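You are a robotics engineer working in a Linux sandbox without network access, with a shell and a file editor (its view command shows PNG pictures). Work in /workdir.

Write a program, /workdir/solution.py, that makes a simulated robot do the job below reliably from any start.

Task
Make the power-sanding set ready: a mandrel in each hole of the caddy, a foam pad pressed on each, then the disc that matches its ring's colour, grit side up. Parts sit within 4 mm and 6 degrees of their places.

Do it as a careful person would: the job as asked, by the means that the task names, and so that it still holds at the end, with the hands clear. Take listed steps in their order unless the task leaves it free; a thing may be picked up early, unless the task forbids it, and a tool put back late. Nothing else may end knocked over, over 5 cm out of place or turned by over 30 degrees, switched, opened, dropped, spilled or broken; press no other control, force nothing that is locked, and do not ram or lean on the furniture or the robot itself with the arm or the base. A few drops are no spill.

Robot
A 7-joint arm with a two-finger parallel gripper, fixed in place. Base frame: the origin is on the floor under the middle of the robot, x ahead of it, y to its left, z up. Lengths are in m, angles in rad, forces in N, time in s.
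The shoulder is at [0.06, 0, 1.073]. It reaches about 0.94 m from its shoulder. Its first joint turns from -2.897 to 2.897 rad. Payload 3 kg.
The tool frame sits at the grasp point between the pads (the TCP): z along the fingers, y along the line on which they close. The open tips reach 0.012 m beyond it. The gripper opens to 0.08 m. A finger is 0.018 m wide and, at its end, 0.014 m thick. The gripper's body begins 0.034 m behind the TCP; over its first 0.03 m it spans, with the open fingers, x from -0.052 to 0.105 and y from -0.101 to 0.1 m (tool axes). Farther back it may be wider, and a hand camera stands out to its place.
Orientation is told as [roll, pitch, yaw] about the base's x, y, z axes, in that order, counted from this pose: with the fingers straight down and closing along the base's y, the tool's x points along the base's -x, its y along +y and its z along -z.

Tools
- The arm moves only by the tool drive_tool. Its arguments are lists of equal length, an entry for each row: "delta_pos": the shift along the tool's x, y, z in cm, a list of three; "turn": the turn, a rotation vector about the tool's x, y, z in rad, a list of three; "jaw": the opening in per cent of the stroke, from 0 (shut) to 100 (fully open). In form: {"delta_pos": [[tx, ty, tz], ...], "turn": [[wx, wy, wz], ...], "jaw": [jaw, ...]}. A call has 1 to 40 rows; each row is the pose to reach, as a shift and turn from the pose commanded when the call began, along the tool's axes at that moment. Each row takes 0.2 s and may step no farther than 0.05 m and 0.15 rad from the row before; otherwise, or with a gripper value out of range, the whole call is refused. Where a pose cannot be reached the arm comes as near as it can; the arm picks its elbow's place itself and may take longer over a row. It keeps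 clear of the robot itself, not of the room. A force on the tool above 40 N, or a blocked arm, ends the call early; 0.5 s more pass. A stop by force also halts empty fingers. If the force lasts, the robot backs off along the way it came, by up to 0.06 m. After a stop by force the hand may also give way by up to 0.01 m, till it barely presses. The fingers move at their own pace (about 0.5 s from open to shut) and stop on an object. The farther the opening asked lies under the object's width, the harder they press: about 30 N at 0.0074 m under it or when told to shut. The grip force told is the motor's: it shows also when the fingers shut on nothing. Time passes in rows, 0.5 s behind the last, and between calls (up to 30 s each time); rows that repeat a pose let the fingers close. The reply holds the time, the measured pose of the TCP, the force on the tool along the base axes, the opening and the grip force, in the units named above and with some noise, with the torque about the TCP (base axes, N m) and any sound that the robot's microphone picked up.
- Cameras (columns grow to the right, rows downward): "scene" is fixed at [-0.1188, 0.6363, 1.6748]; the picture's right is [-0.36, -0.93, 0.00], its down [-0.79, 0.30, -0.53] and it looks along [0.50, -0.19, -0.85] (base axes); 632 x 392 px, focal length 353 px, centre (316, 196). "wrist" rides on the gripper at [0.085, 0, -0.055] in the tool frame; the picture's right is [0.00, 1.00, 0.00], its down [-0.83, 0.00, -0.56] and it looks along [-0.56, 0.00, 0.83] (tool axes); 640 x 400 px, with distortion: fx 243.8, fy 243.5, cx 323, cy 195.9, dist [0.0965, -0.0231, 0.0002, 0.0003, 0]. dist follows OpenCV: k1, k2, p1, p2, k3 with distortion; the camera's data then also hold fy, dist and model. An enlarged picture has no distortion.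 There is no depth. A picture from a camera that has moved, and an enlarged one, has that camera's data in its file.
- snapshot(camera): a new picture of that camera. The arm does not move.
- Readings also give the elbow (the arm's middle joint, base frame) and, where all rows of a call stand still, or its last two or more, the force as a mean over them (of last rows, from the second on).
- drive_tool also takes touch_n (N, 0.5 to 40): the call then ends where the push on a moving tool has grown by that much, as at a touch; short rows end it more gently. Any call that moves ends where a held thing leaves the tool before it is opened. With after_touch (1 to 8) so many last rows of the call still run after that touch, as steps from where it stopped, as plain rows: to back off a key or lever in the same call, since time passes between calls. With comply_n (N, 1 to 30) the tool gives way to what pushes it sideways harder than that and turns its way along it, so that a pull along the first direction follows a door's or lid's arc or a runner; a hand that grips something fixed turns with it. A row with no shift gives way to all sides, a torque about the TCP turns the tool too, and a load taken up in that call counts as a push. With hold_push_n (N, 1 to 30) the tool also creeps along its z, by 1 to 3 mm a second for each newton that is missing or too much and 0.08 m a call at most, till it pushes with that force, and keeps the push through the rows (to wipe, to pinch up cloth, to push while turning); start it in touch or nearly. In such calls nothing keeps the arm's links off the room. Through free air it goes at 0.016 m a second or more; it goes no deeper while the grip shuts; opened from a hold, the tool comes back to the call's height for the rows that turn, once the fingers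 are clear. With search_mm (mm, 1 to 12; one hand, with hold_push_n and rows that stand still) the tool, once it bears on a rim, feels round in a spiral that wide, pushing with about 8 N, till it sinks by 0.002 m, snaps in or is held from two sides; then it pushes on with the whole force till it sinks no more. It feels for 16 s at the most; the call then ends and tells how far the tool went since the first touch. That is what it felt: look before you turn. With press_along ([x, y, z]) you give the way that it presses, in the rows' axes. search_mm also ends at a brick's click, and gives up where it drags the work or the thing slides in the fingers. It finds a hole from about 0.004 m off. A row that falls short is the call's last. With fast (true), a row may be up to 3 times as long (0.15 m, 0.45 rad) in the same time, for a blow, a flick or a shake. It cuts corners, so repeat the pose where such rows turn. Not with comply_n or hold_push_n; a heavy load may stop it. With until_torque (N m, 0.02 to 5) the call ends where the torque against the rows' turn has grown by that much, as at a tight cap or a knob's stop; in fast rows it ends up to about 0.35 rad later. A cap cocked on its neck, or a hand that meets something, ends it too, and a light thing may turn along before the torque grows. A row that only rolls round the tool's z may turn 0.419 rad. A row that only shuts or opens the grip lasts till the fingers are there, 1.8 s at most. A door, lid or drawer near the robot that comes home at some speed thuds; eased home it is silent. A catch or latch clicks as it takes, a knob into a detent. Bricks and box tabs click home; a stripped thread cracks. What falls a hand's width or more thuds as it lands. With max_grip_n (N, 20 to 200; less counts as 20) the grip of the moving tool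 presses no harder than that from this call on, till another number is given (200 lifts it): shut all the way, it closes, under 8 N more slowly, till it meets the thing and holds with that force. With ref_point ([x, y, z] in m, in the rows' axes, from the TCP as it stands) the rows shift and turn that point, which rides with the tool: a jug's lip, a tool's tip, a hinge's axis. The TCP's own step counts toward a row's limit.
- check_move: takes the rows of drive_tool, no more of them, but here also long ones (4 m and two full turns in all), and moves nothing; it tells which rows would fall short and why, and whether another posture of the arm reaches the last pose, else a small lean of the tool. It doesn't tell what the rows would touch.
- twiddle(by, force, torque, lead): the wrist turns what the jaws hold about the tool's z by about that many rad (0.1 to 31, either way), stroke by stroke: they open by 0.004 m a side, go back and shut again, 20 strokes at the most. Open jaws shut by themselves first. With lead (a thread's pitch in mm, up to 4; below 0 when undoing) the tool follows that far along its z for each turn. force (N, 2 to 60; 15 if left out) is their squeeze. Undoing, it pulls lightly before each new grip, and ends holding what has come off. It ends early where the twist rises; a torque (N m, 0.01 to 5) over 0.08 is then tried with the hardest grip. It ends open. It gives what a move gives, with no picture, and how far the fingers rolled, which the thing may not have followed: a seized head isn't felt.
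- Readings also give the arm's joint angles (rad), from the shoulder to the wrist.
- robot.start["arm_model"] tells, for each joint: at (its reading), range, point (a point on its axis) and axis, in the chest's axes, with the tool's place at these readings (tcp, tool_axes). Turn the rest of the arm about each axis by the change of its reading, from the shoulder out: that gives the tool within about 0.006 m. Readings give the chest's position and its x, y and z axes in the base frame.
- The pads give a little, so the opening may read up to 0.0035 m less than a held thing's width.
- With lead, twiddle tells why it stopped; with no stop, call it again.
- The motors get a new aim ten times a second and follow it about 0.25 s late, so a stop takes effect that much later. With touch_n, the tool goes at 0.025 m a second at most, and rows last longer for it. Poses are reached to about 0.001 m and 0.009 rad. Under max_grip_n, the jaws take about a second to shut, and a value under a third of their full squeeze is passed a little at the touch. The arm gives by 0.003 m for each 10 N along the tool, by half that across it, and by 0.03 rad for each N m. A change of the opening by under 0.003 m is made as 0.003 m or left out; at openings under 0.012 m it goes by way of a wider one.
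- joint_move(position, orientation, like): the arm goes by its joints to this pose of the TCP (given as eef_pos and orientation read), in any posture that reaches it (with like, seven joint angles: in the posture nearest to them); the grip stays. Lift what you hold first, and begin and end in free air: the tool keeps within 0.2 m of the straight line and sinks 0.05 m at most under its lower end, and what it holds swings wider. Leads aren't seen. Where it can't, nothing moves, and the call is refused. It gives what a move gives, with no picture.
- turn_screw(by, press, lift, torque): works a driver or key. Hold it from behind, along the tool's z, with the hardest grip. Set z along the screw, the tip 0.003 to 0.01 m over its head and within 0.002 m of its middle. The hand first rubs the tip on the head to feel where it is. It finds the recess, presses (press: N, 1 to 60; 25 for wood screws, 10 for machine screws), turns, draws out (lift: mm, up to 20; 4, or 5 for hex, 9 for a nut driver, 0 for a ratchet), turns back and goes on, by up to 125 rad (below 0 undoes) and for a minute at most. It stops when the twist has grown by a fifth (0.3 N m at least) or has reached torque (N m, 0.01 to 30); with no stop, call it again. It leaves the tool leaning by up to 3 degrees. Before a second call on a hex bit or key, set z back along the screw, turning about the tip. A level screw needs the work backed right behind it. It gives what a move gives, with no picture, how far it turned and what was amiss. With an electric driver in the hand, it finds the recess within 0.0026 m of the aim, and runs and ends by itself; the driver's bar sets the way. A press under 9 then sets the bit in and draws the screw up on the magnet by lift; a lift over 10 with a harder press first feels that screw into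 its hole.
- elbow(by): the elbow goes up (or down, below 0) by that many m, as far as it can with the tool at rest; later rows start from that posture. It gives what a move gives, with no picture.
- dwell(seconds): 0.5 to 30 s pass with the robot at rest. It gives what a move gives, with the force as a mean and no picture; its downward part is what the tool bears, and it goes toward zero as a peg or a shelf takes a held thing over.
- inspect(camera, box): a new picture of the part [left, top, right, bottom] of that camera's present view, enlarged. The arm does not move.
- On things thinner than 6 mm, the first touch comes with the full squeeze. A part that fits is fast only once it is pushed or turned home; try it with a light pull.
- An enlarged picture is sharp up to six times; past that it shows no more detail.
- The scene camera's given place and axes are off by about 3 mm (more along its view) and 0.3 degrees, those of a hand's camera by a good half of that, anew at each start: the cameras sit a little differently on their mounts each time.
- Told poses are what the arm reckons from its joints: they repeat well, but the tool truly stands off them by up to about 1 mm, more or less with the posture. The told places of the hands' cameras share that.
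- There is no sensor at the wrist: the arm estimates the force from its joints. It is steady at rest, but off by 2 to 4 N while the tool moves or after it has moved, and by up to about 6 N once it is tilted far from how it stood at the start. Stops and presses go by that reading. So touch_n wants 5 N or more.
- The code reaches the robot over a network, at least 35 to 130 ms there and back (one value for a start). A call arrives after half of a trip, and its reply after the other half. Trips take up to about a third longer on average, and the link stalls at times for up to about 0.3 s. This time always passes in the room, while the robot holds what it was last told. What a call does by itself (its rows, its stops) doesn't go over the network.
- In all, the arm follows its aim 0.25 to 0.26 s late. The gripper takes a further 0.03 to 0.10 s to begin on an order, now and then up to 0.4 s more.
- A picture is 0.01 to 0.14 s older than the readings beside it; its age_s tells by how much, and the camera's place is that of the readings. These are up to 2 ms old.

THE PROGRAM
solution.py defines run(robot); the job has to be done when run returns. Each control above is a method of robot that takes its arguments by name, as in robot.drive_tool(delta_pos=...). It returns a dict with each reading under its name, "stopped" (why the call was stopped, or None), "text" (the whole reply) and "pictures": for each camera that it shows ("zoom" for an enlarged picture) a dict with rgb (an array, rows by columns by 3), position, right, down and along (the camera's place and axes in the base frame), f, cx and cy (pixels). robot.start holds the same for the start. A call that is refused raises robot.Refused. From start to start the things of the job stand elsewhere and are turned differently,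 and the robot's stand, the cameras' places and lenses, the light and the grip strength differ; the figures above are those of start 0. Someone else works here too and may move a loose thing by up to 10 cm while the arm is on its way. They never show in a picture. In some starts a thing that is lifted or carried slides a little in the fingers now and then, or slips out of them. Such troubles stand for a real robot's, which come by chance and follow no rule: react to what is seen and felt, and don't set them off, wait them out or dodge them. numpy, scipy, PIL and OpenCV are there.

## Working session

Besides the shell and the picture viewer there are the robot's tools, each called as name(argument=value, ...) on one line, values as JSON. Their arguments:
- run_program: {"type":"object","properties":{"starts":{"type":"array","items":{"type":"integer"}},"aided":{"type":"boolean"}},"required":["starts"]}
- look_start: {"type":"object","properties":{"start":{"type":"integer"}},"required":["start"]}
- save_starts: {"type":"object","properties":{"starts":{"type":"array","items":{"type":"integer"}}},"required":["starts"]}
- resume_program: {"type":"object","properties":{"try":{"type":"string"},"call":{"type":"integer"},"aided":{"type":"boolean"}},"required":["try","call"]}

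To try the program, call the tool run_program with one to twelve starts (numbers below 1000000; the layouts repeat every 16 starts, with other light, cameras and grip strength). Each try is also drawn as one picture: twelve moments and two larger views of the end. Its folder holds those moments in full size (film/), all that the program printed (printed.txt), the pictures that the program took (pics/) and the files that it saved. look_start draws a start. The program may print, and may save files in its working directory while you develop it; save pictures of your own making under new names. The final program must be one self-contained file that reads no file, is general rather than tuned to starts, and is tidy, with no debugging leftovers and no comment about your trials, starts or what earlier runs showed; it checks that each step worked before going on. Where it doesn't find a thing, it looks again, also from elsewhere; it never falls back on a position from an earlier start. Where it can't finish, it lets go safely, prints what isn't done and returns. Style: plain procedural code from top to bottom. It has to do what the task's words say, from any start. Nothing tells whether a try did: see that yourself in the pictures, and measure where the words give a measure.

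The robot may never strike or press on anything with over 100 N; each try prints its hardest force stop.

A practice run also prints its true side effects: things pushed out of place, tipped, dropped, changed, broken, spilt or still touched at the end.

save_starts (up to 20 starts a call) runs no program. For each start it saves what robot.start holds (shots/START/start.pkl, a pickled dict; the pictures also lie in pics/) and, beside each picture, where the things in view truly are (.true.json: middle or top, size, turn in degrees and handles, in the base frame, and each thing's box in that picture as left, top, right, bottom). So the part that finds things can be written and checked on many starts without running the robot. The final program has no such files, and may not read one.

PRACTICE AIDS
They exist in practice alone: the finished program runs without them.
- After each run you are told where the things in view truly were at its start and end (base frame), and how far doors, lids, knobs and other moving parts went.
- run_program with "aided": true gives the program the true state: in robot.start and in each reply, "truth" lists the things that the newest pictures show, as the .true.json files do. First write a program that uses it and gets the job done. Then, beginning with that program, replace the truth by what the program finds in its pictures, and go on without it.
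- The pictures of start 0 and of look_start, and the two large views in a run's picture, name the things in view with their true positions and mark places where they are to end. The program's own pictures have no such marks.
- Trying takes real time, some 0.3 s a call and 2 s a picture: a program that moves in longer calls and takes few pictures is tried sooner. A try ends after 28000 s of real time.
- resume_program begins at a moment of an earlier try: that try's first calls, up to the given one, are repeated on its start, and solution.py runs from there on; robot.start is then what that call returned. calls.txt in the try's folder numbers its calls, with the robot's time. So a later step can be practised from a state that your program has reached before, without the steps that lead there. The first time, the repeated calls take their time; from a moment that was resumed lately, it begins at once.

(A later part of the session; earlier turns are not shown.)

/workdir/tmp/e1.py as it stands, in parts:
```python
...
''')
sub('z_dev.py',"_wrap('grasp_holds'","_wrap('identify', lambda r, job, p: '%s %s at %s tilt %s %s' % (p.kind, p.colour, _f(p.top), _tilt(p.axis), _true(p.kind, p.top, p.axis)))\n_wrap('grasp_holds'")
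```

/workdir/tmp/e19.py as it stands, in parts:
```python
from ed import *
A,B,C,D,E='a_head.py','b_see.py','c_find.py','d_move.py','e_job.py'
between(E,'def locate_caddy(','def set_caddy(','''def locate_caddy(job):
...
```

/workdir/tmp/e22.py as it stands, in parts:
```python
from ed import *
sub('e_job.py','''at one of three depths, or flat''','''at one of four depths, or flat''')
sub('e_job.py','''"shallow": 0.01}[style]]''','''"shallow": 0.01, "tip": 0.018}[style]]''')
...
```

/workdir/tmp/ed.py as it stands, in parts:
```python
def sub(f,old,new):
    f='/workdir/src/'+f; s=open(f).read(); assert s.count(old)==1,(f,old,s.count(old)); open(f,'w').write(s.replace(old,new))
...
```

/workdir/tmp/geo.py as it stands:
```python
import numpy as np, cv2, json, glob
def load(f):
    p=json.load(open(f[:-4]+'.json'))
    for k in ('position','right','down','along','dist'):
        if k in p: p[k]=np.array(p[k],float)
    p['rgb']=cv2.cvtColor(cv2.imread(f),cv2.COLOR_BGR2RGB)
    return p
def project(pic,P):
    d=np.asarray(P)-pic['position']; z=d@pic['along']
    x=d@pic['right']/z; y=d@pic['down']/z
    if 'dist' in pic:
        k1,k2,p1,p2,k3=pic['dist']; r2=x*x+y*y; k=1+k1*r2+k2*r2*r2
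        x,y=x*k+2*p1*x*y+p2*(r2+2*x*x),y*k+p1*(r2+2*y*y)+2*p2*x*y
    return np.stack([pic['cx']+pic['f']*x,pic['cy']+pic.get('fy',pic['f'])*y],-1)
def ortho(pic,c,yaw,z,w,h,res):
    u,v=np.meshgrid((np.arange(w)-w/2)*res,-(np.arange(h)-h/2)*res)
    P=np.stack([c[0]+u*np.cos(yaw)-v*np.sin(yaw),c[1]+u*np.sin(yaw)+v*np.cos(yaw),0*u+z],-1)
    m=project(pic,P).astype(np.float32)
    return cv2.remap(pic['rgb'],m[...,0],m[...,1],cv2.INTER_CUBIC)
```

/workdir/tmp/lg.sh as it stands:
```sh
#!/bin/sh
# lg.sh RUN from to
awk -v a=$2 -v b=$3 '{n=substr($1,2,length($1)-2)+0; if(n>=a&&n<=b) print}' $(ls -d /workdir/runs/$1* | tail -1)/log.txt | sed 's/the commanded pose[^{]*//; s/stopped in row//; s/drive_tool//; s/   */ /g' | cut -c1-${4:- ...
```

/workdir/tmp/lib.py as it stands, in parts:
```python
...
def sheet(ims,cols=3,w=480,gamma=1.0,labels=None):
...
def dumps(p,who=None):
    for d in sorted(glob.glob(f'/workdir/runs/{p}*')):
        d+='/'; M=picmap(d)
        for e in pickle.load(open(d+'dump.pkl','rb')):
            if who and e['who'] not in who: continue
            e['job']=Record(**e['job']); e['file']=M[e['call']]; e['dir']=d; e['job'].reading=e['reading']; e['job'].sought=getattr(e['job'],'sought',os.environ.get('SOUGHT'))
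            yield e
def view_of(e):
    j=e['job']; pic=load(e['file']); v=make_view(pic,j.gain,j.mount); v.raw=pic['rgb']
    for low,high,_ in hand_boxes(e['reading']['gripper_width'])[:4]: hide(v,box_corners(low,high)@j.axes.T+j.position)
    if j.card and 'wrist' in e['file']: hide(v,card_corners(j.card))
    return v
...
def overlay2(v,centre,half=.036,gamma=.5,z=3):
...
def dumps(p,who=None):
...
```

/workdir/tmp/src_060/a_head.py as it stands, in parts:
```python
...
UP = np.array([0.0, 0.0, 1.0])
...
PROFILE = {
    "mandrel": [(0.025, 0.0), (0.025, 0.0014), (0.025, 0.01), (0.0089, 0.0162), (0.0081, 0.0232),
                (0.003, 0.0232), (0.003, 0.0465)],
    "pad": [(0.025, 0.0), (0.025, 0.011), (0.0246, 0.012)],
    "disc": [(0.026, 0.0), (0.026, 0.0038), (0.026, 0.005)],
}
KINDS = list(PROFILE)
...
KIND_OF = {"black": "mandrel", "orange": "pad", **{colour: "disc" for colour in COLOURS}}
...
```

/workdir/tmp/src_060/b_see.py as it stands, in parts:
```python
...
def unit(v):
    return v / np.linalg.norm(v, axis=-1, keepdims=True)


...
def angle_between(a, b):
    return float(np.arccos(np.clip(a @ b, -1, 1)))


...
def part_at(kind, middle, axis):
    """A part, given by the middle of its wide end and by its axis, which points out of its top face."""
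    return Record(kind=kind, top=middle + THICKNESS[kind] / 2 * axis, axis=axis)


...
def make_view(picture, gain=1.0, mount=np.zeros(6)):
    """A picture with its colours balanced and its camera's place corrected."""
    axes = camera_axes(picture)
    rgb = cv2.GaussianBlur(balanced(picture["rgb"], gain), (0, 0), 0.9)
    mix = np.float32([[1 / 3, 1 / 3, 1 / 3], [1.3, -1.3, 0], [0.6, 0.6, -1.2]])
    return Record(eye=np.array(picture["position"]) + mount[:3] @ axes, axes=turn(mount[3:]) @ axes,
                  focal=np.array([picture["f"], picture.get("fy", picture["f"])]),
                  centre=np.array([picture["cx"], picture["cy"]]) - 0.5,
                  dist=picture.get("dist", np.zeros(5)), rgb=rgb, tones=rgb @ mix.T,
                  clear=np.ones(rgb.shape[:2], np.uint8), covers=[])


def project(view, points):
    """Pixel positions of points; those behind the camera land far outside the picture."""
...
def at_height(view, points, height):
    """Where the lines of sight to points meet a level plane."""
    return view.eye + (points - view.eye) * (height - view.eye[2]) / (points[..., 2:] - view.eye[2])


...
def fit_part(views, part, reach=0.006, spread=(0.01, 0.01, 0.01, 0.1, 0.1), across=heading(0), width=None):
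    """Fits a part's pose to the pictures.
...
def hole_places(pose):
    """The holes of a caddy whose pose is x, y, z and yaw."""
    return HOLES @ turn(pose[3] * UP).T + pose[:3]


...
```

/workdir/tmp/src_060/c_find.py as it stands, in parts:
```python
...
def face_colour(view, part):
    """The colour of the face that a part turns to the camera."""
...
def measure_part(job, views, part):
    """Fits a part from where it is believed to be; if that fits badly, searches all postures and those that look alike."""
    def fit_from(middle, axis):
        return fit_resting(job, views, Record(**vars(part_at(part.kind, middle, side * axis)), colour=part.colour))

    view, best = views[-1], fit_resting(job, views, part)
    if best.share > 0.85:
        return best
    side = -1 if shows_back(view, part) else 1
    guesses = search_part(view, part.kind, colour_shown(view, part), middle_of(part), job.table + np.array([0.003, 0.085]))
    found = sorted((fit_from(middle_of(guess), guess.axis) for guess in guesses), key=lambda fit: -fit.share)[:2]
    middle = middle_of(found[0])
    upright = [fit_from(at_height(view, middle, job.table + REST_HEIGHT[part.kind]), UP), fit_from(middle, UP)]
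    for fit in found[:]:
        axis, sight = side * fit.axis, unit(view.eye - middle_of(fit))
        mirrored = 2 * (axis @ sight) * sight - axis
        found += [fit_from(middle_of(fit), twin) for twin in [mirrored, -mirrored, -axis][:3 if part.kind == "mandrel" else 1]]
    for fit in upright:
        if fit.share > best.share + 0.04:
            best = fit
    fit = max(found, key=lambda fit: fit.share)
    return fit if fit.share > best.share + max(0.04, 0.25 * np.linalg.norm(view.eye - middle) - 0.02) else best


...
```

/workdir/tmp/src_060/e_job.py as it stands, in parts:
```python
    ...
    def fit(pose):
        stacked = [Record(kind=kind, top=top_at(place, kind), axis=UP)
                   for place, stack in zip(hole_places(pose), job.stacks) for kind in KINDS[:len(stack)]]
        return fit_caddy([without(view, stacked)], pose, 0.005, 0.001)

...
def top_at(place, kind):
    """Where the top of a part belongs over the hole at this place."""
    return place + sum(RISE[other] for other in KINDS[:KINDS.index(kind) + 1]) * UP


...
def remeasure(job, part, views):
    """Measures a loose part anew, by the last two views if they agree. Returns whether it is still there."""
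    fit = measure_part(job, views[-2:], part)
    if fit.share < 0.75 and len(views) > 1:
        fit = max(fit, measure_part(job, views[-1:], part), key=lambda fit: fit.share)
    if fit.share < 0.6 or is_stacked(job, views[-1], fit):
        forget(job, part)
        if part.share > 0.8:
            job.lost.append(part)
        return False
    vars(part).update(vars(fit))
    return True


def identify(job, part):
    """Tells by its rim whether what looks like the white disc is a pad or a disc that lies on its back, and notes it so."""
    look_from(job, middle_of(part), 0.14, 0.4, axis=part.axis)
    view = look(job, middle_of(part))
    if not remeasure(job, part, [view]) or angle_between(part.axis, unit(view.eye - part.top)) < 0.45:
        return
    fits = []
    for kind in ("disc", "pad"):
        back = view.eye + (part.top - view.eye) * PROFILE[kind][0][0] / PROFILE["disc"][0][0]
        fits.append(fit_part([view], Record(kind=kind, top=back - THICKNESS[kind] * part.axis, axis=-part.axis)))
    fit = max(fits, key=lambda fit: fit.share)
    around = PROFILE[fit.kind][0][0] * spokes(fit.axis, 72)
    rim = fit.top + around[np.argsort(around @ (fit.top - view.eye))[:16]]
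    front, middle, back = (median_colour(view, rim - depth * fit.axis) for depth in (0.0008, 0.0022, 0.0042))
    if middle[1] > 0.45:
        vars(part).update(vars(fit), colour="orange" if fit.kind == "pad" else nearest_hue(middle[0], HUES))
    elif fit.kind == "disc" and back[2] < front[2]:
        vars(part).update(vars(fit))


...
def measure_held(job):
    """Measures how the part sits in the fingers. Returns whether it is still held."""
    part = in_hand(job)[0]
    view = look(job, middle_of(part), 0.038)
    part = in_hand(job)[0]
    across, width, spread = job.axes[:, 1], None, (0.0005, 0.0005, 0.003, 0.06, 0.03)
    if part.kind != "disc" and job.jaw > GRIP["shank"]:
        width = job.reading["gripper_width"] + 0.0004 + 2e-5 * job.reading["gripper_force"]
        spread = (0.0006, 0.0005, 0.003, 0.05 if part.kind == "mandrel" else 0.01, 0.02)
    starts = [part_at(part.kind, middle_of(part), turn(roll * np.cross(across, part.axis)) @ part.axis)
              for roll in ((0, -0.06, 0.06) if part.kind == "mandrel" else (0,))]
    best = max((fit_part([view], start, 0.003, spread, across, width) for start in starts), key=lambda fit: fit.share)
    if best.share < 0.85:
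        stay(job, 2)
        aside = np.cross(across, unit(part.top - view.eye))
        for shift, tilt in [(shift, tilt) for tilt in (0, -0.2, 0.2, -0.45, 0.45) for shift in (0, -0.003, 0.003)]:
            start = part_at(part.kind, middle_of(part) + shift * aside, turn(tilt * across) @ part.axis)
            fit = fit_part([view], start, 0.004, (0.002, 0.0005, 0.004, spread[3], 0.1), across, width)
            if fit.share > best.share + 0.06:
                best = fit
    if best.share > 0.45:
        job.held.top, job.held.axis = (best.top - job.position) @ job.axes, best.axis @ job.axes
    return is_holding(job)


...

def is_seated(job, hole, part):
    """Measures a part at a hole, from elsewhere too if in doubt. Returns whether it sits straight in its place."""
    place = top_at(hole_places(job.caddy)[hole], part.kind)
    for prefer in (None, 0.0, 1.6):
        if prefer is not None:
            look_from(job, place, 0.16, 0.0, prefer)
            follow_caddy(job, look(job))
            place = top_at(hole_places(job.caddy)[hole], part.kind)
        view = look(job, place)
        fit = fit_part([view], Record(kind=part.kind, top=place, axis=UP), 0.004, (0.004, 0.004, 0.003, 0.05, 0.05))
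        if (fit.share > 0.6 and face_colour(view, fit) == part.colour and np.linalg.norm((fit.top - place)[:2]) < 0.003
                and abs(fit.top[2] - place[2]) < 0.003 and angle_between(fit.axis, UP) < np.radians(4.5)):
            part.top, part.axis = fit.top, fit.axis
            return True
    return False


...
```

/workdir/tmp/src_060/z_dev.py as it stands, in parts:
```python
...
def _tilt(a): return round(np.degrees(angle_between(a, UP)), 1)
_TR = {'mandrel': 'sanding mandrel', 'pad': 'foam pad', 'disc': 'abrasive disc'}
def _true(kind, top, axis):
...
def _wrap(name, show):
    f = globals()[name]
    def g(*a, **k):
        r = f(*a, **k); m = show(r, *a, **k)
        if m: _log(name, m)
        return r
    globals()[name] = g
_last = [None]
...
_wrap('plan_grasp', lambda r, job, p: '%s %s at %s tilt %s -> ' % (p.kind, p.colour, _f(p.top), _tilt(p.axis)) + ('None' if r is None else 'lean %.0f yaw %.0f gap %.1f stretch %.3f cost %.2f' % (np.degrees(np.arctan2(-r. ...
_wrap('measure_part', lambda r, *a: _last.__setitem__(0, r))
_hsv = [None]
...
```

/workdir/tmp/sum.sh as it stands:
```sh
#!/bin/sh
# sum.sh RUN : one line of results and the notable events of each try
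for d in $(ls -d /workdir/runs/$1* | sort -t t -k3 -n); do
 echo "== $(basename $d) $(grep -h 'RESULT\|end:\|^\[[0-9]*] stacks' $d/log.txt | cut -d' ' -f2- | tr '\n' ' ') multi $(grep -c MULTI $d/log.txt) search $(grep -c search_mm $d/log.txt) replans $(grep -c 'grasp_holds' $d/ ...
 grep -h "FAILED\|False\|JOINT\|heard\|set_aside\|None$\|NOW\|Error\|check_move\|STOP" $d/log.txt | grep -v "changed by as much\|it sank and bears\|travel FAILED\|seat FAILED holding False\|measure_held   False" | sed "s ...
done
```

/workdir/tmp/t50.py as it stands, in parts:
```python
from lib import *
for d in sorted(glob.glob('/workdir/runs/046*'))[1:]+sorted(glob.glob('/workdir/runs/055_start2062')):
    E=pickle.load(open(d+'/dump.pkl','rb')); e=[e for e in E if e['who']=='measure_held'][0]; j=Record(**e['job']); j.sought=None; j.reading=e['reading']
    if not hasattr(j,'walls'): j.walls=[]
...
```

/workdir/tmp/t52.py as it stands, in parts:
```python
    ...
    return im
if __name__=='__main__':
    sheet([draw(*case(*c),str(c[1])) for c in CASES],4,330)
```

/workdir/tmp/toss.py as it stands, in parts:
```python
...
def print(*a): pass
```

```bash
cd /workdir; tmp/sum.sh 061 150 7
```

```text
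== 061_start2000 stacks [3, 3, 3, 3, 3, 3] end: clock 964.2 cpu 90 RESULT 1?1 122 112 111 ?11 13? worst 2.8 mm 0 deg  multi 16 search 1 replans 2
[277] STOP row 2: the held thing left the tool; {} [0.7234, 0.1351, 0.7536] 0.0352
[317] STOP row 4: the held thing left the tool; {} [0.4643, 0.3009, 0.761] 0.0314
[356] STOP row 3: the held thing left the tool; {} [0.5351, 0.2651, 0.7616] 0.034
[397] STOP row 3: the held thing left the tool; {} [0.6455, 0.2819, 0.7634] 0.0363
[398] STOP row 3: the held thing left the tool; {} [0.6455, 0.282, 0.7634] 0.0314
[399] STOP row 3: the held thing left the tool; {} [0.6451, 0.282, 0.782] 0.0352
[425] STOP row 4: the held thing left the tool; {} [0.5936, 0.2301, 0.7615] 0.0363
== 061_start2001 stacks [3, 3, 3, 3, 3, 3] end: clock 826.0 cpu 74 RESULT 0?1 112 101 111 012 ?1? worst 1.9 mm 0 deg  multi 27 search 0 replans 0
[45] remeasure False black 1 views share 0.33 at [224.2, 380.0, 835.4] tilt 57.7 
== 061_start2002 stacks [3, 3, 3, 3, 3, 3] end: clock 850.6 cpu 85 RESULT 222 122 111 133 021 ??? worst 2.8 mm 0 deg  multi 21 search 1 replans 0
[256] STOP row 4: the held thing left the tool; {} [0.805, 0.0046, 0.7535] 0.0322
[291] remeasure False orange 3 views share 0.22 at [727.3, -48.0, 756.5] tilt 13.3 
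[291] reach_for False share 0.22 q [-0.1, 0.8, 0.1, 1.6, -0.0, 0.8, -2.3]
[304] STOP row 4: the held thing left the tool; {} [0.5979, 0.2034, 0.7648] 0.0322
[383] STOP row 4: the held thing left the tool; {} [0.7185, 0.1409, 0.7618] 0.0355
== 061_start2003 stacks [3, 3, 3, 3, 3, 3] end: clock 856.5 cpu 76 RESULT 1?1 122 122 111 122 11? worst 2.4 mm 0 deg  multi 27 search 1 replans 0
[251] remeasure False orange 1 views share 0.30 at [356.2, 527.9, 812.5] tilt 34.3 
== 061_start2004 stacks [3, 3, 3, 3, 3, 3] end: clock 835.9 cpu 61 RESULT 021 1?2 111 111 122 11? worst 2.2 mm 0 deg  multi 13 search 0 replans 0
== 061_start2005 stacks [3, 3, 3, 3, 3, 3] end: clock 969.7 cpu 84 RESULT ?23 023 121 222 122 0?? worst 2.6 mm 0 deg  multi 22 search 1 replans 0
[28] JOINT_MOVE [0.686, 0.148, -0.028, 1.693, 0.003, 1.525, 0.0]
[326] is_seated False hole 0 share 0.98 off [-3.6, 1.9, 0.3] tilt 0.5 ERR [0.1, 0.4, -0.5] truetilt 0
[351] is_seated False hole 0 share 0.98 off [-3.5, 1.9, 0.3] tilt 0.4 ERR [0.2, 0.5, -0.5] truetilt 0
[802] is_seated False hole 1 share 0.58 off [0.9, 0.5, 0.9] tilt 3.3 ERR [0.2, -0.5, -0.4] truetilt 0
== 061_start2006 stacks [3, 3, 3, 3, 3, 3] end: clock 884.3 cpu 74 RESULT 222 121 121 131 013 01? worst 2.9 mm 0 deg  multi 20 search 0 replans 0
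[417] STOP row 4: the held thing left the tool; {} [0.6017, 0.1931, 0.7629] 0.0326
== 061_start2007 stacks [3, 3, 3, 3, 3, 3] end: clock 826.3 cpu 71 RESULT 011 112 ?21 021 111 1?? worst 2.1 mm 0 deg  multi 18 search 0 replans 0
== 061_start2008 stacks [3, 3, 3, 3, 3, 3] end: clock 832.6 cpu 68 RESULT 011 121 121 122 122 1?? worst 2.5 mm 0 deg  multi 19 search 0 replans 0
== 061_start2009 stacks [3, 3, 3, 3, 3, 3] end: clock 830.2 cpu 81 RESULT 011 122 0?1 011 111 ?1? worst 2.0 mm 0 deg  multi 19 search 0 replans 1
== 061_start2019 stacks [3, 3, 3, 3, 3, 3] end: clock 903.9 cpu 74 RESULT 1?2 111 111 121 132 11? worst 3.5 mm 0 deg  multi 27 search 0 replans 0
== 061_start2056 stacks [3, 3, 3, 3, 3, 3] end: clock 849.7 cpu 73 RESULT 001 112 121 012 111 ??? worst 2.0 mm 0 deg  multi 13 search 1 replans 0
[143] JOINT_MOVE [0.607, 0.148, -0.061, 1.693, 0.009, 1.524, -0.007]
```

```bash
cd /workdir; python3 - <<'E'
import glob,numpy as np
np.set_printoptions(precision=2,suppress=True)
R={}
for f in glob.glob('runs/061*/log.txt')+glob.glob('runs/048*/log.txt')+glob.glob('runs/046*/log.txt'):
    for l in open(f):
        if 'BIAS' in l:
            w=l.split(); R.setdefault(w[3],[]).append([float(x) for x in w[4:7]+w[8:11]+w[12:13]]+[int(f.split('start')[1].split('/')[0])])
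for k,v in R.items():
    v=np.array(v); print(k,len(v),'d mean',v[:,:3].mean(0),'sd',v[:,:3].std(0),'aim mean',v[:,3:6].mean(0),'sd',v[:,3:6].std(0))
    t=v[:,:2]+v[:,3:5]; n=np.linalg.norm(t,axis=1); print('   total mean',t.mean(0),'pcts',np.percentile(n,[50,90,99,100]))
    for lo,hi in((-90,-25),(-25,-5),(-5,5),(5,25),(25,90)):
        m=(v[:,6]>=lo)&(v[:,6]<hi)
        if m.any(): print('   lean',lo,hi,m.sum(),v[m,:3].mean(0),v[m,:3].std(0))
    S=[v[v[:,7]==s,:2].mean(0) for s in set(v[:,7])]; print('   between-start sd',np.std(S,0))
E
tmp/lg.sh 061_start2005 300 352 150
```

```text
mandrel 212 d mean [-0.2  -0.01 -0.5 ] sd [0.28 0.31 0.25] aim mean [ 0.17 -0.06  0.11] sd [0.24 0.26 0.21]
   total mean [-0.03 -0.07] pcts [0.44 0.75 1.1  1.43]
   lean -90 -25 4 [-0.51  0.07 -0.39] [0.33 0.12 0.19]
   lean -25 -5 3 [-0.32 -0.12 -0.56] [0.4  0.2  0.18]
   lean -5 5 168 [-0.21 -0.01 -0.49] [0.26 0.32 0.23]
   lean 5 25 20 [-0.11  0.01 -0.57] [0.33 0.26 0.36]
   lean 25 90 17 [-0.2  -0.05 -0.51] [0.26 0.29 0.25]
   between-start sd [0.13 0.14]
pad 214 d mean [-0.37 -0.05  0.56] sd [0.55 0.5  0.26] aim mean [ 0.2   0.03 -0.37] sd [0.38 0.42 0.14]
   total mean [-0.18 -0.02] pcts [0.72 1.34 2.   4.07]
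   lean -25 -5 37 [-0.59  0.06  0.42] [0.61 0.44 0.22]
   lean -5 5 100 [-0.29 -0.05  0.53] [0.58 0.51 0.23]
   lean 5 25 77 [-0.38 -0.1   0.66] [0.45 0.5  0.26]
   between-start sd [0.31 0.31]
disc 212 d mean [-0.43 -0.07 -0.45] sd [0.6  0.48 0.26] aim mean [-0.22 -0.23  0.22] sd [0.6  0.69 0.21]
   total mean [-0.65 -0.3 ] pcts [1.24 1.98 2.59 2.88]
   lean -25 -5 1 [-1.47 -0.08 -0.55] [0. 0. 0.]
   lean -5 5 182 [-0.46 -0.07 -0.45] [0.58 0.48 0.25]
   lean 5 25 25 [-0.17 -0.14 -0.44] [0.7  0.37 0.31]
   lean 25 90 4 [-0.44  0.58 -0.48] [0.26 0.57 0.19]
   between-start sd [0.3  0.21]
[300] reach_for True share 0.90 q [0.2, 0.4, -0.0, 2.6, 0.1, 0.1, -0.1]
[304] measure_held True share 0.89 top [0.0, 0.0, 1.6] axis [-0.3, 0.0] w 37.8 f 7 ERR [-0.5, 0.1, -1.2] truetilt 0
[307] follow_caddy True share 1.00 moved 1.3
[308] measure_seat hole 0 [-1.1, -1.0, 0.0]
[310] measure_held True MULTI share 0.82 top [-1.0, 0.2, 0.9] axis [-2.7, 0.2] w 37.8 f 7 ERR [-0.3, 0.2, -0.4] truetilt 1
[313] measure_held True MULTI share 0.86 top [0.7, -0.1, 0.4] axis [-1.9, 0.3] w 37.8 f 7 ERR [-0.4, -1.0, 0.2] truetilt 1
[315] lower_flat off [-0.4, -0.0, 0.7]
[321] follow_caddy True share 0.96 moved 1.2
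[325] follow_caddy True share 0.97 moved 1.4
[326] is_seated BIAS pad -3.28 0.58 0.56 aim -0.40 1.16 -0.29 lean 0
[326] is_seated False hole 0 share 0.98 off [-3.6, 1.9, 0.3] tilt 0.5 ERR [0.1, 0.4, -0.5] truetilt 0
[337] look_round loose [0, 6, 6]
[341] remeasure True orange 1 views share 0.99 at [487.2, 277.7, 810.7] tilt 0.4 ERR [0.3, 0.6, -0.3] truetilt 0
[346] follow_caddy True share 0.96 moved 1.5
[350] follow_caddy True share 0.97 moved 1.3
[351] is_seated False hole 0 share 0.98 off [-3.5, 1.9, 0.3] tilt 0.4 ERR [0.2, 0.5, -0.5] truetilt 0
[351] plan_grasp pad orange at [487.2, 277.7, 810.7] tilt 0.4 -> lean 0 yaw 124 gap 8.8 stretch 0.424 cost 0.26
```

```bash
cd /workdir; tmp/lg.sh 061_start2005 770 870 140 | grep -v follow_caddy; grep -h "is_seated [TF]\|is_seated   [TF]" runs/061*/log.txt | awk '{print $7}' | sort -n | awk '{a[NR]=$1} END{print NR, a[1],a[2],a[3],a[5],a[10],a[20],a[int(NR/2)]}'
```

```text
[772] measure_held True MULTI share 0.81 top [0.6, 0.3, 3.7] axis [10.9, 1.5] w 50.8 f 21 ERR [0.4, 1.0, -0.8] truetilt 0
[774] lower_flat off [-0.7, 0.5, 6.3]
[777] is_seated BIAS disc -0.36 0.61 -0.61 aim -0.10 0.57 0.23 lean 11
[777] is_seated True hole 2 share 0.87 off [-0.9, 0.9, -0.4] tilt 0.8 ERR [0.2, 1.1, -1.7] truetilt 0
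[783] stay ['hold_push_n', 'press_along'] F [-2.2, 3.0, 13.7] z 0.8294
[787] press True
[788] is_seated True hole 2 share 0.88 off [-0.5, 0.8, -0.2] tilt 0.9 ERR [0.6, 1.0, -1.5] truetilt 0
[791] is_seated True hole 0 share 0.89 off [-2.0, 0.9, -0.2] tilt 1.0 ERR [-0.3, 0.4, -1.5] truetilt 0
[802] is_seated False hole 1 share 0.58 off [0.9, 0.5, 0.9] tilt 3.3 ERR [0.2, -0.5, -0.4] truetilt 0
[805] is_seated True hole 2 share 0.72 off [-0.9, -0.3, 0.4] tilt 2.3 ERR [0.2, -0.0, -0.9] truetilt 0
[808] is_seated True hole 3 share 0.89 off [-0.3, 0.8, -0.1] tilt 0.3 ERR [0.5, 0.8, -1.4] truetilt 0
[811] is_seated True hole 4 share 0.69 off [1.0, 0.4, 0.6] tilt 2.4 ERR [-0.5, -0.1, -0.7] truetilt 0
[814] is_seated True hole 5 share 0.66 off [0.5, -0.8, 1.2] tilt 2.7 
[829] survey loose [0, 0, 1] stacks [3, 2, 3, 3, 3, 3] trays 5
[833] remeasure True yellow 1 views share 0.81 at [419.9, 233.7, 813.1] tilt 49.3 ERR [-1.6, -0.2, -2.5] truetilt 0
[834] is_seated True hole 1 share 0.79 off [0.1, 1.7, -0.4] tilt 1.7 ERR [-0.5, 0.7, -1.7] truetilt 0
[840] stay ['hold_push_n', 'press_along'] F [-3.7, -4.0, 15.2] z 0.8284
[844] press True
[845] is_seated True hole 1 share 0.85 off [0.9, 2.2, -0.7] tilt 0.6 ERR [0.3, 1.0, -1.0] truetilt 0
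[848] is_seated True hole 0 share 0.89 off [-1.6, 0.7, -0.4] tilt 1.1 ERR [0.0, 0.2, -1.7] truetilt 0
[855] is_seated True hole 1 share 0.81 off [0.2, 1.6, -0.1] tilt 1.6 ERR [-0.3, 0.5, -0.4] truetilt 0
[858] is_seated True hole 2 share 0.86 off [-0.5, 0.6, -0.6] tilt 0.6 ERR [0.6, 0.8, -1.9] truetilt 0
[861] is_seated True hole 3 share 0.85 off [-0.4, 0.6, 0.0] tilt 0.9 ERR [0.4, 0.7, -1.3] truetilt 0
[864] is_seated True hole 4 share 0.66 off [0.9, 0.8, 0.2] tilt 2.4 ERR [-0.6, 0.3, -1.1] truetilt 0
[867] is_seated True hole 5 share 0.92 off [0.9, 0.7, 0.0] tilt 0.3 
[869] stacks [3, 3, 3, 3, 3, 3]
[869] end: clock 969.7 cpu 84
[869] RESULT ?23 023 121 222 122 0?? worst 2.6 mm 0 deg
442 0.58 0.61 0.62 0.64 0.66 0.70 0.88
```

```bash
cd /workdir/tmp; cat > t55.py <<'E'
from lib import *
ims=[]
for e in dumps('061_start2005',['is_seated']):
    if e['call'] in (794,802,805,811,814,855):
        j=e['job']; v=view_of(e)
        hp=hole_places(j.caddy); c=v.eye+v.axes[2]*0
        hole=int(np.argmin([np.linalg.norm(project(v,top_at(h,'disc'))-np.array(v.clear.shape[::-1])/2) for h in hp]))
        place=top_at(hp[hole],'disc')
        f=fit_part([v],Record(kind='disc',top=place,axis=UP),0.004,(0.004,0.004,0.003,0.05,0.05))
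        print(e['call'],hole,f.share,(f.top-place)*1e3,np.degrees(angle_between(f.axis,UP)))
        ims.append(overlay2(v,place,.04,.8,2))
sheet(ims,3,440)
E
python3 t55.py; cd ..; sed -n '/^def nearest_edges/,/^def hole_places/p' src/b_see.py
```

```text
794 1 0.5924810046511358 [-0.72  0.32  1.04] 3.0560307227982837
802 1 0.5833306627626921 [0.88 0.49 0.9 ] 3.301850729600506
805 2 0.7206055520392567 [-0.89 -0.31  0.39] 2.289445367001709
811 4 0.6917033802340449 [0.98 0.4  0.64] 2.418232148085184
814 5 0.6553145654811545 [ 0.47 -0.77  1.25] 2.736552034571979
855 1 0.8138751846454736 [ 0.24  1.59 -0.09] 1.5928439745536058
def nearest_edges(view, pixels, normals, reach):
    """For each pixel, the distance along its normal to the best edge within reach, and its contrast."""
    steps = np.arange(-int(reach) - 3, int(reach) + 4)
    across = normals[:, ::-1] * [1, -1]
    lines = pixels[:, None] + steps[None, :, None] * normals[:, None]
    profile = sum(sample(view.tones, lines + side * across[:, None]) for side in (-1.5, 0, 1.5)) / 3
    slope = np.linalg.norm(profile[:, 2:] - profile[:, :-2], axis=2)
    before, here, after = slope[:, :-2], slope[:, 1:-1], slope[:, 2:]
    contrast = here / (profile[:, 2:-2, 0] + 0.08) * ((here >= before) & (here > after))
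    contrast *= is_clear(view, lines[:, 2:-2])
    steps = steps[2:-2]
    best = np.argmax(contrast / (contrast + 0.2) * np.exp(-0.7 * (steps / reach) ** 2), axis=1)
    rows = np.arange(len(best))
    bend = np.minimum(before - 2 * here + after, -1e-9)[rows, best]
    return steps[best] + np.clip(0.5 * (before - after)[rows, best] / bend, -1, 1), contrast[rows, best]


def fit_edges(views, model, start, spread, reaches):
    """Moves a model's parameters until its edges lie on those of the pictures.

    model(parameters, view) gives points on its edges, their directions and their weights (0 if hidden).
    spread is how far each parameter is expected from start; reaches are the search widths in metres.
    Returns the parameters and the share of the edges that was found.
    """
    values, spread = np.array(start, float), np.array(spread, float)
    share = 0.0
    for reach in reaches:
        slopes, gaps, trust, scales, found, total = [], [], [], [], 0.0, 0.0
        for view in views:
            points, directions, weights = model(values, view)
            pixels = project(view, points)
            use = (weights > 0) & is_clear(view, pixels[None])[0] & ~is_covered(view, points)
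            if use.sum() < 8:
                continue
            pixels = pixels[use]
            normals = unit(project(view, (points + 1e-4 * directions)[use]) - pixels)[:, ::-1] * [1, -1]
            size = view.focal[0] / max(np.median((points[use] - view.eye) @ view.axes[2]), 0.02)
            width = max(reach * size, 2.0)
            gap, contrast = nearest_edges(view, pixels, normals, width)
            shifted = [project(view, model(values + step, view)[0][use]) for step in np.diag(spread * 1e-3)]
            slopes.append(np.stack([((s - pixels) * normals).sum(1) * 1e3 for s in shifted], 1))
            sure = np.clip((contrast - 0.02) / 0.04, 0, 1)
            gaps.append(gap)
            trust.append(weights[use] * sure)
            scales.append(np.full(len(gap), 0.2 + width / 5))
            found += (weights[use] * sure * np.clip(2 - np.abs(gap) / max(0.8, 0.0002 * size), 0, 1)).sum()
            total += weights[use].sum()
        if not slopes:
            return values, 0.0
        slopes, gaps, trust, scales = map(np.concatenate, (slopes, gaps, trust, scales))
        share = found / max(total, 30)
        step = np.zeros(len(values))
        for looseness in (3, 1.5, 1, 1):
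            weights = trust / (1 + ((gaps - slopes @ step) / (scales * looseness)) ** 2) ** 2 / (2 * scales) ** 2
            step = np.linalg.solve(slopes.T @ (weights[:, None] * slopes) + np.eye(len(values)),
                                   slopes.T @ (weights * gaps) - (values - start) / spread)
        values = values + step * spread
    return values, share


@lru_cache
def flanks(kind):
    """Radius and depth of points along the steep stretches of a part's profile, two millimetres apart."""
    profile = np.array(PROFILE[kind])
    return np.vstack([np.linspace(upper, lower, int((lower - upper)[1] / 0.002) + 2)[1:-1]
                      for upper, lower in zip(profile, profile[1:]) if (lower - upper)[1] > abs(lower - upper)[0]])


def part_edges(kind, eye):
    """An upright part's edges about its middle, as seen from eye: its outline counts most."""
    half = THICKNESS[kind] / 2
    profile = np.array([(0.0, 0.0), *PROFILE[kind], (0.0, PROFILE[kind][-1][1])])
    radius, depth = profile[1:-1].T[..., None]
    circles = radius[..., None] * AROUND + (half - depth)[..., None] * UP
    outward, upward = ((eye - circles) * AROUND).sum(2), (eye - circles)[..., 2]
    out, down = np.diff(profile, axis=0).T[..., None]
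    facing = np.int32(down[:-1] * outward + out[:-1] * upward > 0) + (down[1:] * outward + out[1:] * upward > 0)
    facing[(facing == 1) & (out[:-1] * down[1:] < down[:-1] * out[1:])] = 0

    toward = eye * [1, 1, 0] + 1e-9
    width, level = flanks(kind).T[..., None]
    cosine = np.minimum(width / np.linalg.norm(toward), 0.99)
    sine = np.sqrt(1 - cosine ** 2)
    lines = [width * (cosine * unit(toward) + sign * sine * np.cross(UP, unit(toward))) + (half - level) * UP for sign in (-1, 1)]

    points = np.vstack([*circles, *lines])
    directions = np.vstack([*[np.cross(UP, AROUND)] * len(circles), [UP] * 2 * len(width)])
    weights = np.append(np.choose(facing, [0.0, 1.0, 0.3]) * radius / radius[0], [sine * (1 - unit(eye)[2] ** 2)] * 2)
    under = -half - points[:, 2]
    crossing = points + (eye - points) * (under / np.maximum(eye[2] - points[:, 2], 1e-6))[:, None]
    weights[(under > 0.001) & (np.linalg.norm(crossing[:, :2], axis=1) < radius[0] + 0.001)] = 0
    return points, directions, weights


def fit_part(views, part, reach=0.006, spread=(0.01, 0.01, 0.01, 0.1, 0.1), across=heading(0), width=None):
    """Fits a part's pose to the pictures.

    spread is how far it may be shifted along, and tilted about, its own axes, of which y lies along across.
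    width is what a soft part is squeezed to, roughly along across.
    """
    ahead = unit(np.cross(across, part.axis) + 1e-6)
    frame = np.column_stack([ahead, np.cross(part.axis, ahead), part.axis])

    def pose(values):
        return middle_of(part) + frame @ values[:3], frame @ turn([*values[3:5], 0])

    def model(values, view):
        middle, shape = pose(values)
        if width:
            line = heading(np.pi / 2 + values[6])
            shape = shape @ (np.eye(3) + np.outer(line, line) * (values[5] / PROFILE[part.kind][0][0] / 2 - 1))
        points, directions, weights = part_edges(part.kind, np.linalg.solve(shape, view.eye - middle))
        return middle + points @ shape.T, directions @ shape.T, weights

    start, spread = ([0] * 5 + [width, 0], [*spread, 0.0001, 0.1]) if width else ([0] * 5, spread)
    values, share = fit_edges(views, model, start, spread, [*np.geomspace(reach, 0.0005, 6), 0.0004, 0.0004])
    middle, axes = pose(values)
    return Record(**vars(part_at(part.kind, middle, axes[:, 2])), share=share)


def hole_places(pose):
```

View /workdir/tmp/a.png

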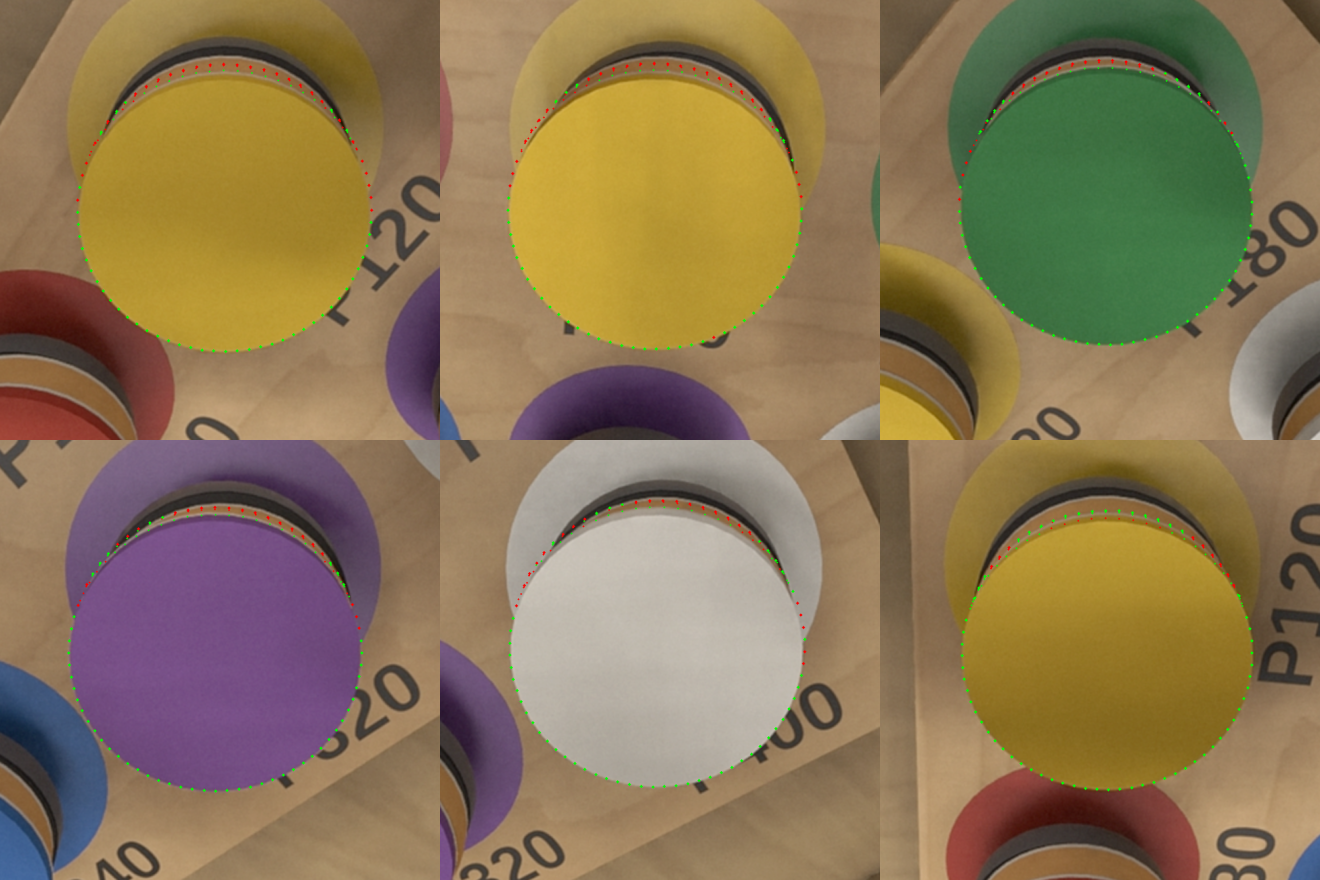

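```bash
cd /workdir/tmp; cat > t56.py <<'E'
from lib import *
from multiprocessing import Pool
def one(run):
    out=[]
    for e in dumps(run,['is_seated']):
        j=e['job']; v=view_of(e); hp=hole_places(j.caddy); mid=np.array(v.clear.shape[::-1])/2
        hole=int(np.argmin([np.linalg.norm(project(v,top_at(h,'pad'))-mid) for h in hp]))
        col=face_colour(v,part_at('disc',top_at(hp[hole],'pad'),UP)); kind=KIND_OF.get(col,'mandrel')
        place=top_at(hp[hole],kind); S=(0.004,0.004,0.003,0.05,0.05)
        A=fit_part([v],Record(kind=kind,top=place,axis=UP),0.004,S)
        away=unit((place-v.eye)*[1,1,0])
        F=[A]+[fit_part([v],Record(kind=kind,top=at_height(v,A.top,place[2])+s*away,axis=UP),r,S) for s,r in((0,.0012),(.0007,.0012),(.0007,.0008),(.0012,.0012))]
        out.append([KINDS.index(kind)]+[x for f in F for x in (f.share,np.degrees(angle_between(f.axis,UP)),(f.top-place)@away*1e3,(f.top-place)[2]*1e3)])
    return out
if __name__=='__main__':
    R=np.array(sum(Pool(6).map(one,[os.path.basename(d) for d in glob.glob('/workdir/runs/061*')]),[])); np.save('t56.npy',R)
    for k in range(3):
        r=R[R[:,0]==k][:,1:].reshape(-1,5,4); print(KINDS[k],len(r))
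        for use in ([0],[0,1],[0,2],[0,3],[0,4],[0,1,2,3,4]):
            b=r[:,use][np.arange(len(r)),r[:,use,0].argmax(1)]
            print('  ',use,'share',np.percentile(b[:,0],[0,2,10,50]),'tilt',np.percentile(b[:,1],[50,90,100]),'away %.2f sd %.2f z %.2f sd %.2f'%(b[:,2].mean(),b[:,2].std(),b[:,3].mean(),b[:,3].std()))
E
nproc; time python3 t56.py
```

```text
2
mandrel 69
   [0] share [0.81 0.83 0.84 0.87] tilt [0.69 0.89 1.05] away 0.08 sd 0.33 z -0.37 sd 0.16
   [0, 1] share [0.81 0.83 0.84 0.87] tilt [0.69 0.9  1.08] away 0.08 sd 0.33 z -0.37 sd 0.17
   [0, 2] share [0.81 0.83 0.84 0.87] tilt [0.7  0.93 1.07] away 0.08 sd 0.33 z -0.37 sd 0.17
   [0, 3] share [0.81 0.83 0.84 0.88] tilt [0.7  0.94 1.08] away 0.08 sd 0.33 z -0.37 sd 0.17
   [0, 4] share [0.81 0.83 0.84 0.87] tilt [0.69 0.93 1.07] away 0.08 sd 0.33 z -0.37 sd 0.17
   [0, 1, 2, 3, 4] share [0.81 0.83 0.84 0.88] tilt [0.7  0.94 1.08] away 0.08 sd 0.33 z -0.37 sd 0.17
pad 158
   [0] share [0.25 0.87 0.88 0.93] tilt [1.05 1.33 1.91] away 0.26 sd 0.90 z 0.24 sd 0.28
   [0, 1] share [0.26 0.87 0.88 0.93] tilt [1.04 1.33 1.8 ] away 0.26 sd 0.91 z 0.23 sd 0.23
   [0, 2] share [0.25 0.87 0.89 0.93] tilt [1.05 1.33 1.81] away 0.26 sd 0.92 z 0.24 sd 0.26
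   [0, 3] share [0.25 0.87 0.89 0.93] tilt [1.03 1.32 1.81] away 0.28 sd 0.92 z 0.23 sd 0.26
   [0, 4] share [0.48 0.87 0.89 0.93] tilt [1.06 1.33 1.81] away 0.28 sd 0.94 z 0.23 sd 0.23
   [0, 1, 2, 3, 4] share [0.49 0.87 0.89 0.93] tilt [1.04 1.31 1.81] away 0.30 sd 0.95 z 0.22 sd 0.23
disc 245
   [0] share [0.27 0.58 0.67 0.84] tilt [0.87 2.58 5.23] away 0.49 sd 0.86 z -0.10 sd 0.53
   [0, 1] share [0.27 0.66 0.78 0.85] tilt [0.84 2.15 5.15] away 0.62 sd 0.92 z -0.18 sd 0.43
   [0, 2] share [0.27 0.8  0.82 0.86] tilt [0.78 1.24 3.23] away 0.79 sd 0.88 z -0.27 sd 0.29
   [0, 3] share [0.27 0.79 0.82 0.86] tilt [0.78 1.24 3.23] away 0.77 sd 0.86 z -0.27 sd 0.30
   [0, 4] share [0.27 0.8  0.82 0.86] tilt [0.78 1.25 3.23] away 0.79 sd 0.89 z -0.28 sd 0.29
   [0, 1, 2, 3, 4] share [0.27 0.8  0.83 0.86] tilt [0.78 1.24 3.23] away 0.79 sd 0.89 z -0.28 sd 0.29
real	0m24.347s
user	0m46.472s
sys	0m0.535s
```

```bash
cd /workdir/tmp; cat > e23.py <<'E'
from ed import *
sub('e_job.py','''def is_seated(job, hole, part):''','''def fit_topmost(view, kind, top):
    """Fits the topmost part of a stack: twice, for the rims below it may draw the first fit toward the camera."""
    spread = (0.004, 0.004, 0.003, 0.05, 0.05)
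    first = fit_part([view], Record(kind=kind, top=top, axis=UP), 0.004, spread)
    farther = at_height(view, first.top, top[2]) + 0.001 * unit((top - view.eye) * [1, 1, 0])
    return best_fit([first, fit_part([view], Record(kind=kind, top=farther, axis=UP), 0.0012, spread)])


def is_seated(job, hole, part):''')
sub('e_job.py','''        fit = fit_part([view], Record(kind=part.kind, top=place, axis=UP), 0.004, (0.004, 0.004, 0.003, 0.05, 0.05))
''','''        fit = fit_topmost(view, part.kind, place)
''')
sub('b_see.py','''def hole_places(pose):''','''def best_fit(fits):
    return max(fits, key=lambda fit: fit.share)


def hole_places(pose):''')
sub('e_job.py','max(fit, measure_part(job, views[-1:], part), key=lambda fit: fit.share)','best_fit([fit, measure_part(job, views[-1:], part)])')
sub('e_job.py','fit = max(fits, key=lambda fit: fit.share)','fit = best_fit(fits)')
sub('e_job.py','best = max((fit_part([view], start, 0.003, spread, across, width) for start in starts), key=lambda fit: fit.share)','best = best_fit(fit_part([view], start, 0.003, spread, across, width) for start in starts)')
sub('c_find.py','fit = max(found, key=lambda fit: fit.share)','fit = best_fit(found)')
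sub('z_dev.py',"_wrap('measure_part',","_wrap('fit_topmost', lambda r, *a: _last.__setitem__(0, r))\n_wrap('measure_part',")
E
python3 e23.py; grep -n "key=lambda fit" ../src/*.py; cat > t57.py <<'E'
from lib import *
R={1:[],2:[]}
for d in glob.glob('/workdir/runs/061*')+glob.glob('/workdir/runs/046*')+glob.glob('/workdir/runs/048*'):
    E=pickle.load(open(d+'/dump.pkl','rb'))
    for a,b in zip(E,E[1:]):
        if a['who']=='measure_held' and b['who']=='is_seated' and a['job']['held'].kind!='mandrel':
            k=KINDS.index(a['job']['held'].kind); ax=a['job']['axes']; pos=a['job']['position']
            y=unit(ax[:,1]*[1,1,0]); x=np.cross(UP,y)
            def near(name,T):
                c=[np.array(t['centre']) for t in T if t['name']==name and np.linalg.norm((t['centre']-pos)[:2])<.02]
                return c[0] if c else None
            P=[near(n,b['truth']) for n in ('sanding mandrel','foam pad','abrasive disc')]
            if P[k] is None or P[k-1] is None or P[0] is None: continue
            hp=hole_places(b['job']['caddy']); h=hp[np.argmin(np.linalg.norm(hp-pos,axis=1))]
            R[k].append([(P[k]-P[k-1])@x,(P[k]-P[k-1])@y,(P[k]-P[0])@x,(P[k]-P[0])@y,(P[k]-h)@x,(P[k]-h)@y,np.degrees(np.arcsin(ax[2,0]))/1e3, (ax[:,0]@x)/1e3])
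for k in R:
    r=np.array(R[k])*1e3; print(KINDS[k],len(r),r.mean(0),r.std(0),np.percentile(np.linalg.norm(r[:,2:4],axis=1),[50,90,99,100]))
E
python3 t57.py
```

```text
../src/b_see.py:296:    return max(fits, key=lambda fit: fit.share)
../src/b_see.py:401:    return max(fits, key=lambda fit: fit[1])
../src/c_find.py:219:    found = sorted((fit_from(middle_of(guess), guess.axis) for guess in guesses), key=lambda fit: -fit.share)[:2]
pad 150 [-1.16 -0.02 -1.16 -0.02 -0.99  0.15  0.58  0.99] [0.72 0.66 0.72 0.66 0.84 0.8  8.29 0.01] [1.21 2.24 3.16 3.16]
disc 135 [ 0.32  0.02 -0.44 -0.12 -0.56 -0.08  2.57  0.99] [0.7  0.69 0.8  0.95 0.9  0.98 6.58 0.02] [1.   2.24 2.24 2.24]
```

```bash
cd /workdir/tmp; cat > t58.py <<'E'
from lib import *
import re
R={}
for d in glob.glob('/workdir/runs/061*')+glob.glob('/workdir/runs/046*')+glob.glob('/workdir/runs/048*'):
    E=pickle.load(open(d+'/dump.pkl','rb')); L=open(d+'/log.txt').read().split('\n')
    def err(call,what):
        for l in L:
            if what in l and 'ERR' in l and int(l[1:l.index(']')]) in (call,call+1): return np.array(eval(l[l.index('ERR')+3:l.index('truetilt')]))
    for i,(a,b) in enumerate(zip(E,E[1:])):
        if a['who']=='measure_held' and b['who']=='is_seated':
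            kind=a['job']['held'].kind; ax=a['job']['axes']; pos=a['job']['position']
            y=unit(ax[:,1]*[1,1,0]); x=np.cross(UP,y); F=np.array([x,y,UP])
            def near(name,T,top=True):
                c=[np.array(t['centre']) for t in T if t['name']==name and np.linalg.norm((t['centre']-pos)[:2])<.02]
                return c[0] if c else None
            name={'mandrel':'sanding mandrel','pad':'foam pad','disc':'abrasive disc'}[kind]
            e1=err(a['call'],'measure_held'); e2=err(b['call'],'is_seated')
            t1=near(name,a['truth']); t2=near(name,b['truth'])
            if e1 is None or e2 is None or t1 is None or t2 is None: continue
            hand=(b['job']['position']-pos)
            R.setdefault(kind,[]).append([*(F@e1),*(F@e2),*(F@((t2-t1)-hand)*1e3)[:2]])
for k in R:
    r=np.array(R[k]); print(k,len(r),'held err',r[:,:3].mean(0),r[:,:3].std(0),'seated err',r[:,3:6].mean(0),r[:,3:6].std(0),'slide',r[:,6:].mean(0),r[:,6:].std(0))
E
python3 t58.py
```

```text
mandrel 185 held err [-0.47 -0.13 -0.93] [0.68 0.66 0.56] seated err [-0.25 -0.13 -1.49] [0.62 0.72 0.46] slide [-0.35 -0.09] [0.71 0.65]
pad 180 held err [ 1.2  -0.09 -0.19] [0.67 0.66 0.66] seated err [ 0.71 -0.11 -0.41] [0.61 0.64 0.54] slide [-0.02 -0.11] [0.6  0.55]
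disc 176 held err [ 0.27 -0.14 -0.6 ] [0.67 0.61 0.56] seated err [-0.24 -0.16 -1.21] [0.65 0.65 0.61] slide [-0.06 -0.09] [0.55 0.55]
```

```bash
cd /workdir/tmp; cat > t59.py <<'E'
from lib import *
import lib
from multiprocessing import Pool
BASE={k:list(v) for k,v in PROFILE.items()}
def one(run):
    out=[]; E=list(dumps(run))
    for i,e in enumerate(E[:-4]):
        if [x['who'] for x in E[i:i+5]]==['fit_one','reach_for','reach_for','reach_for','measure_held']:
            kind=E[i+4]['job'].held.kind; pos=E[i+3]['job'].position
            p=min((p for p in E[i+3]['job'].loose if p.kind==kind),key=lambda p:np.linalg.norm(p.top-pos))
            V=[view_of(E[i]),view_of(E[i+2]),view_of(E[i+3])]
            F=[fit_part([v],p,.002,(.004,.004,.004,.03,.03)) for v in V]
            if min(f.share for f in F)<.8: continue
            # scale s that makes the views agree: eye+(top-eye)*s
            A=np.vstack([np.hstack([np.eye(3),-(f.top-v.eye)[:,None]]) for f,v in zip(F,V)]); b=np.hstack([v.eye for v in V])
            x=np.linalg.lstsq(A,b,rcond=None)[0]
            out.append([KINDS.index(kind),x[3],np.std(A@x-b)*1e3])
    return out
if __name__=='__main__':
    R=np.array(sum(Pool(2).map(one,[os.path.basename(d) for d in glob.glob('/workdir/runs/061*')]),[]))
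    for k in range(3):
        r=R[R[:,0]==k]; print(KINDS[k],len(r),'scale %.4f sd %.4f res %.2f'%(np.median(r[:,1]),r[:,1].std(),r[:,2].mean()))
E
time python3 t59.py
```

```text
mandrel 59 scale 0.9948 sd 0.0021 res 0.12
pad 71 scale 1.0018 sd 0.0024 res 0.15
disc 65 scale 0.9987 sd 0.0023 res 0.14
real	0m10.790s
user	0m20.301s
sys	0m0.495s
```

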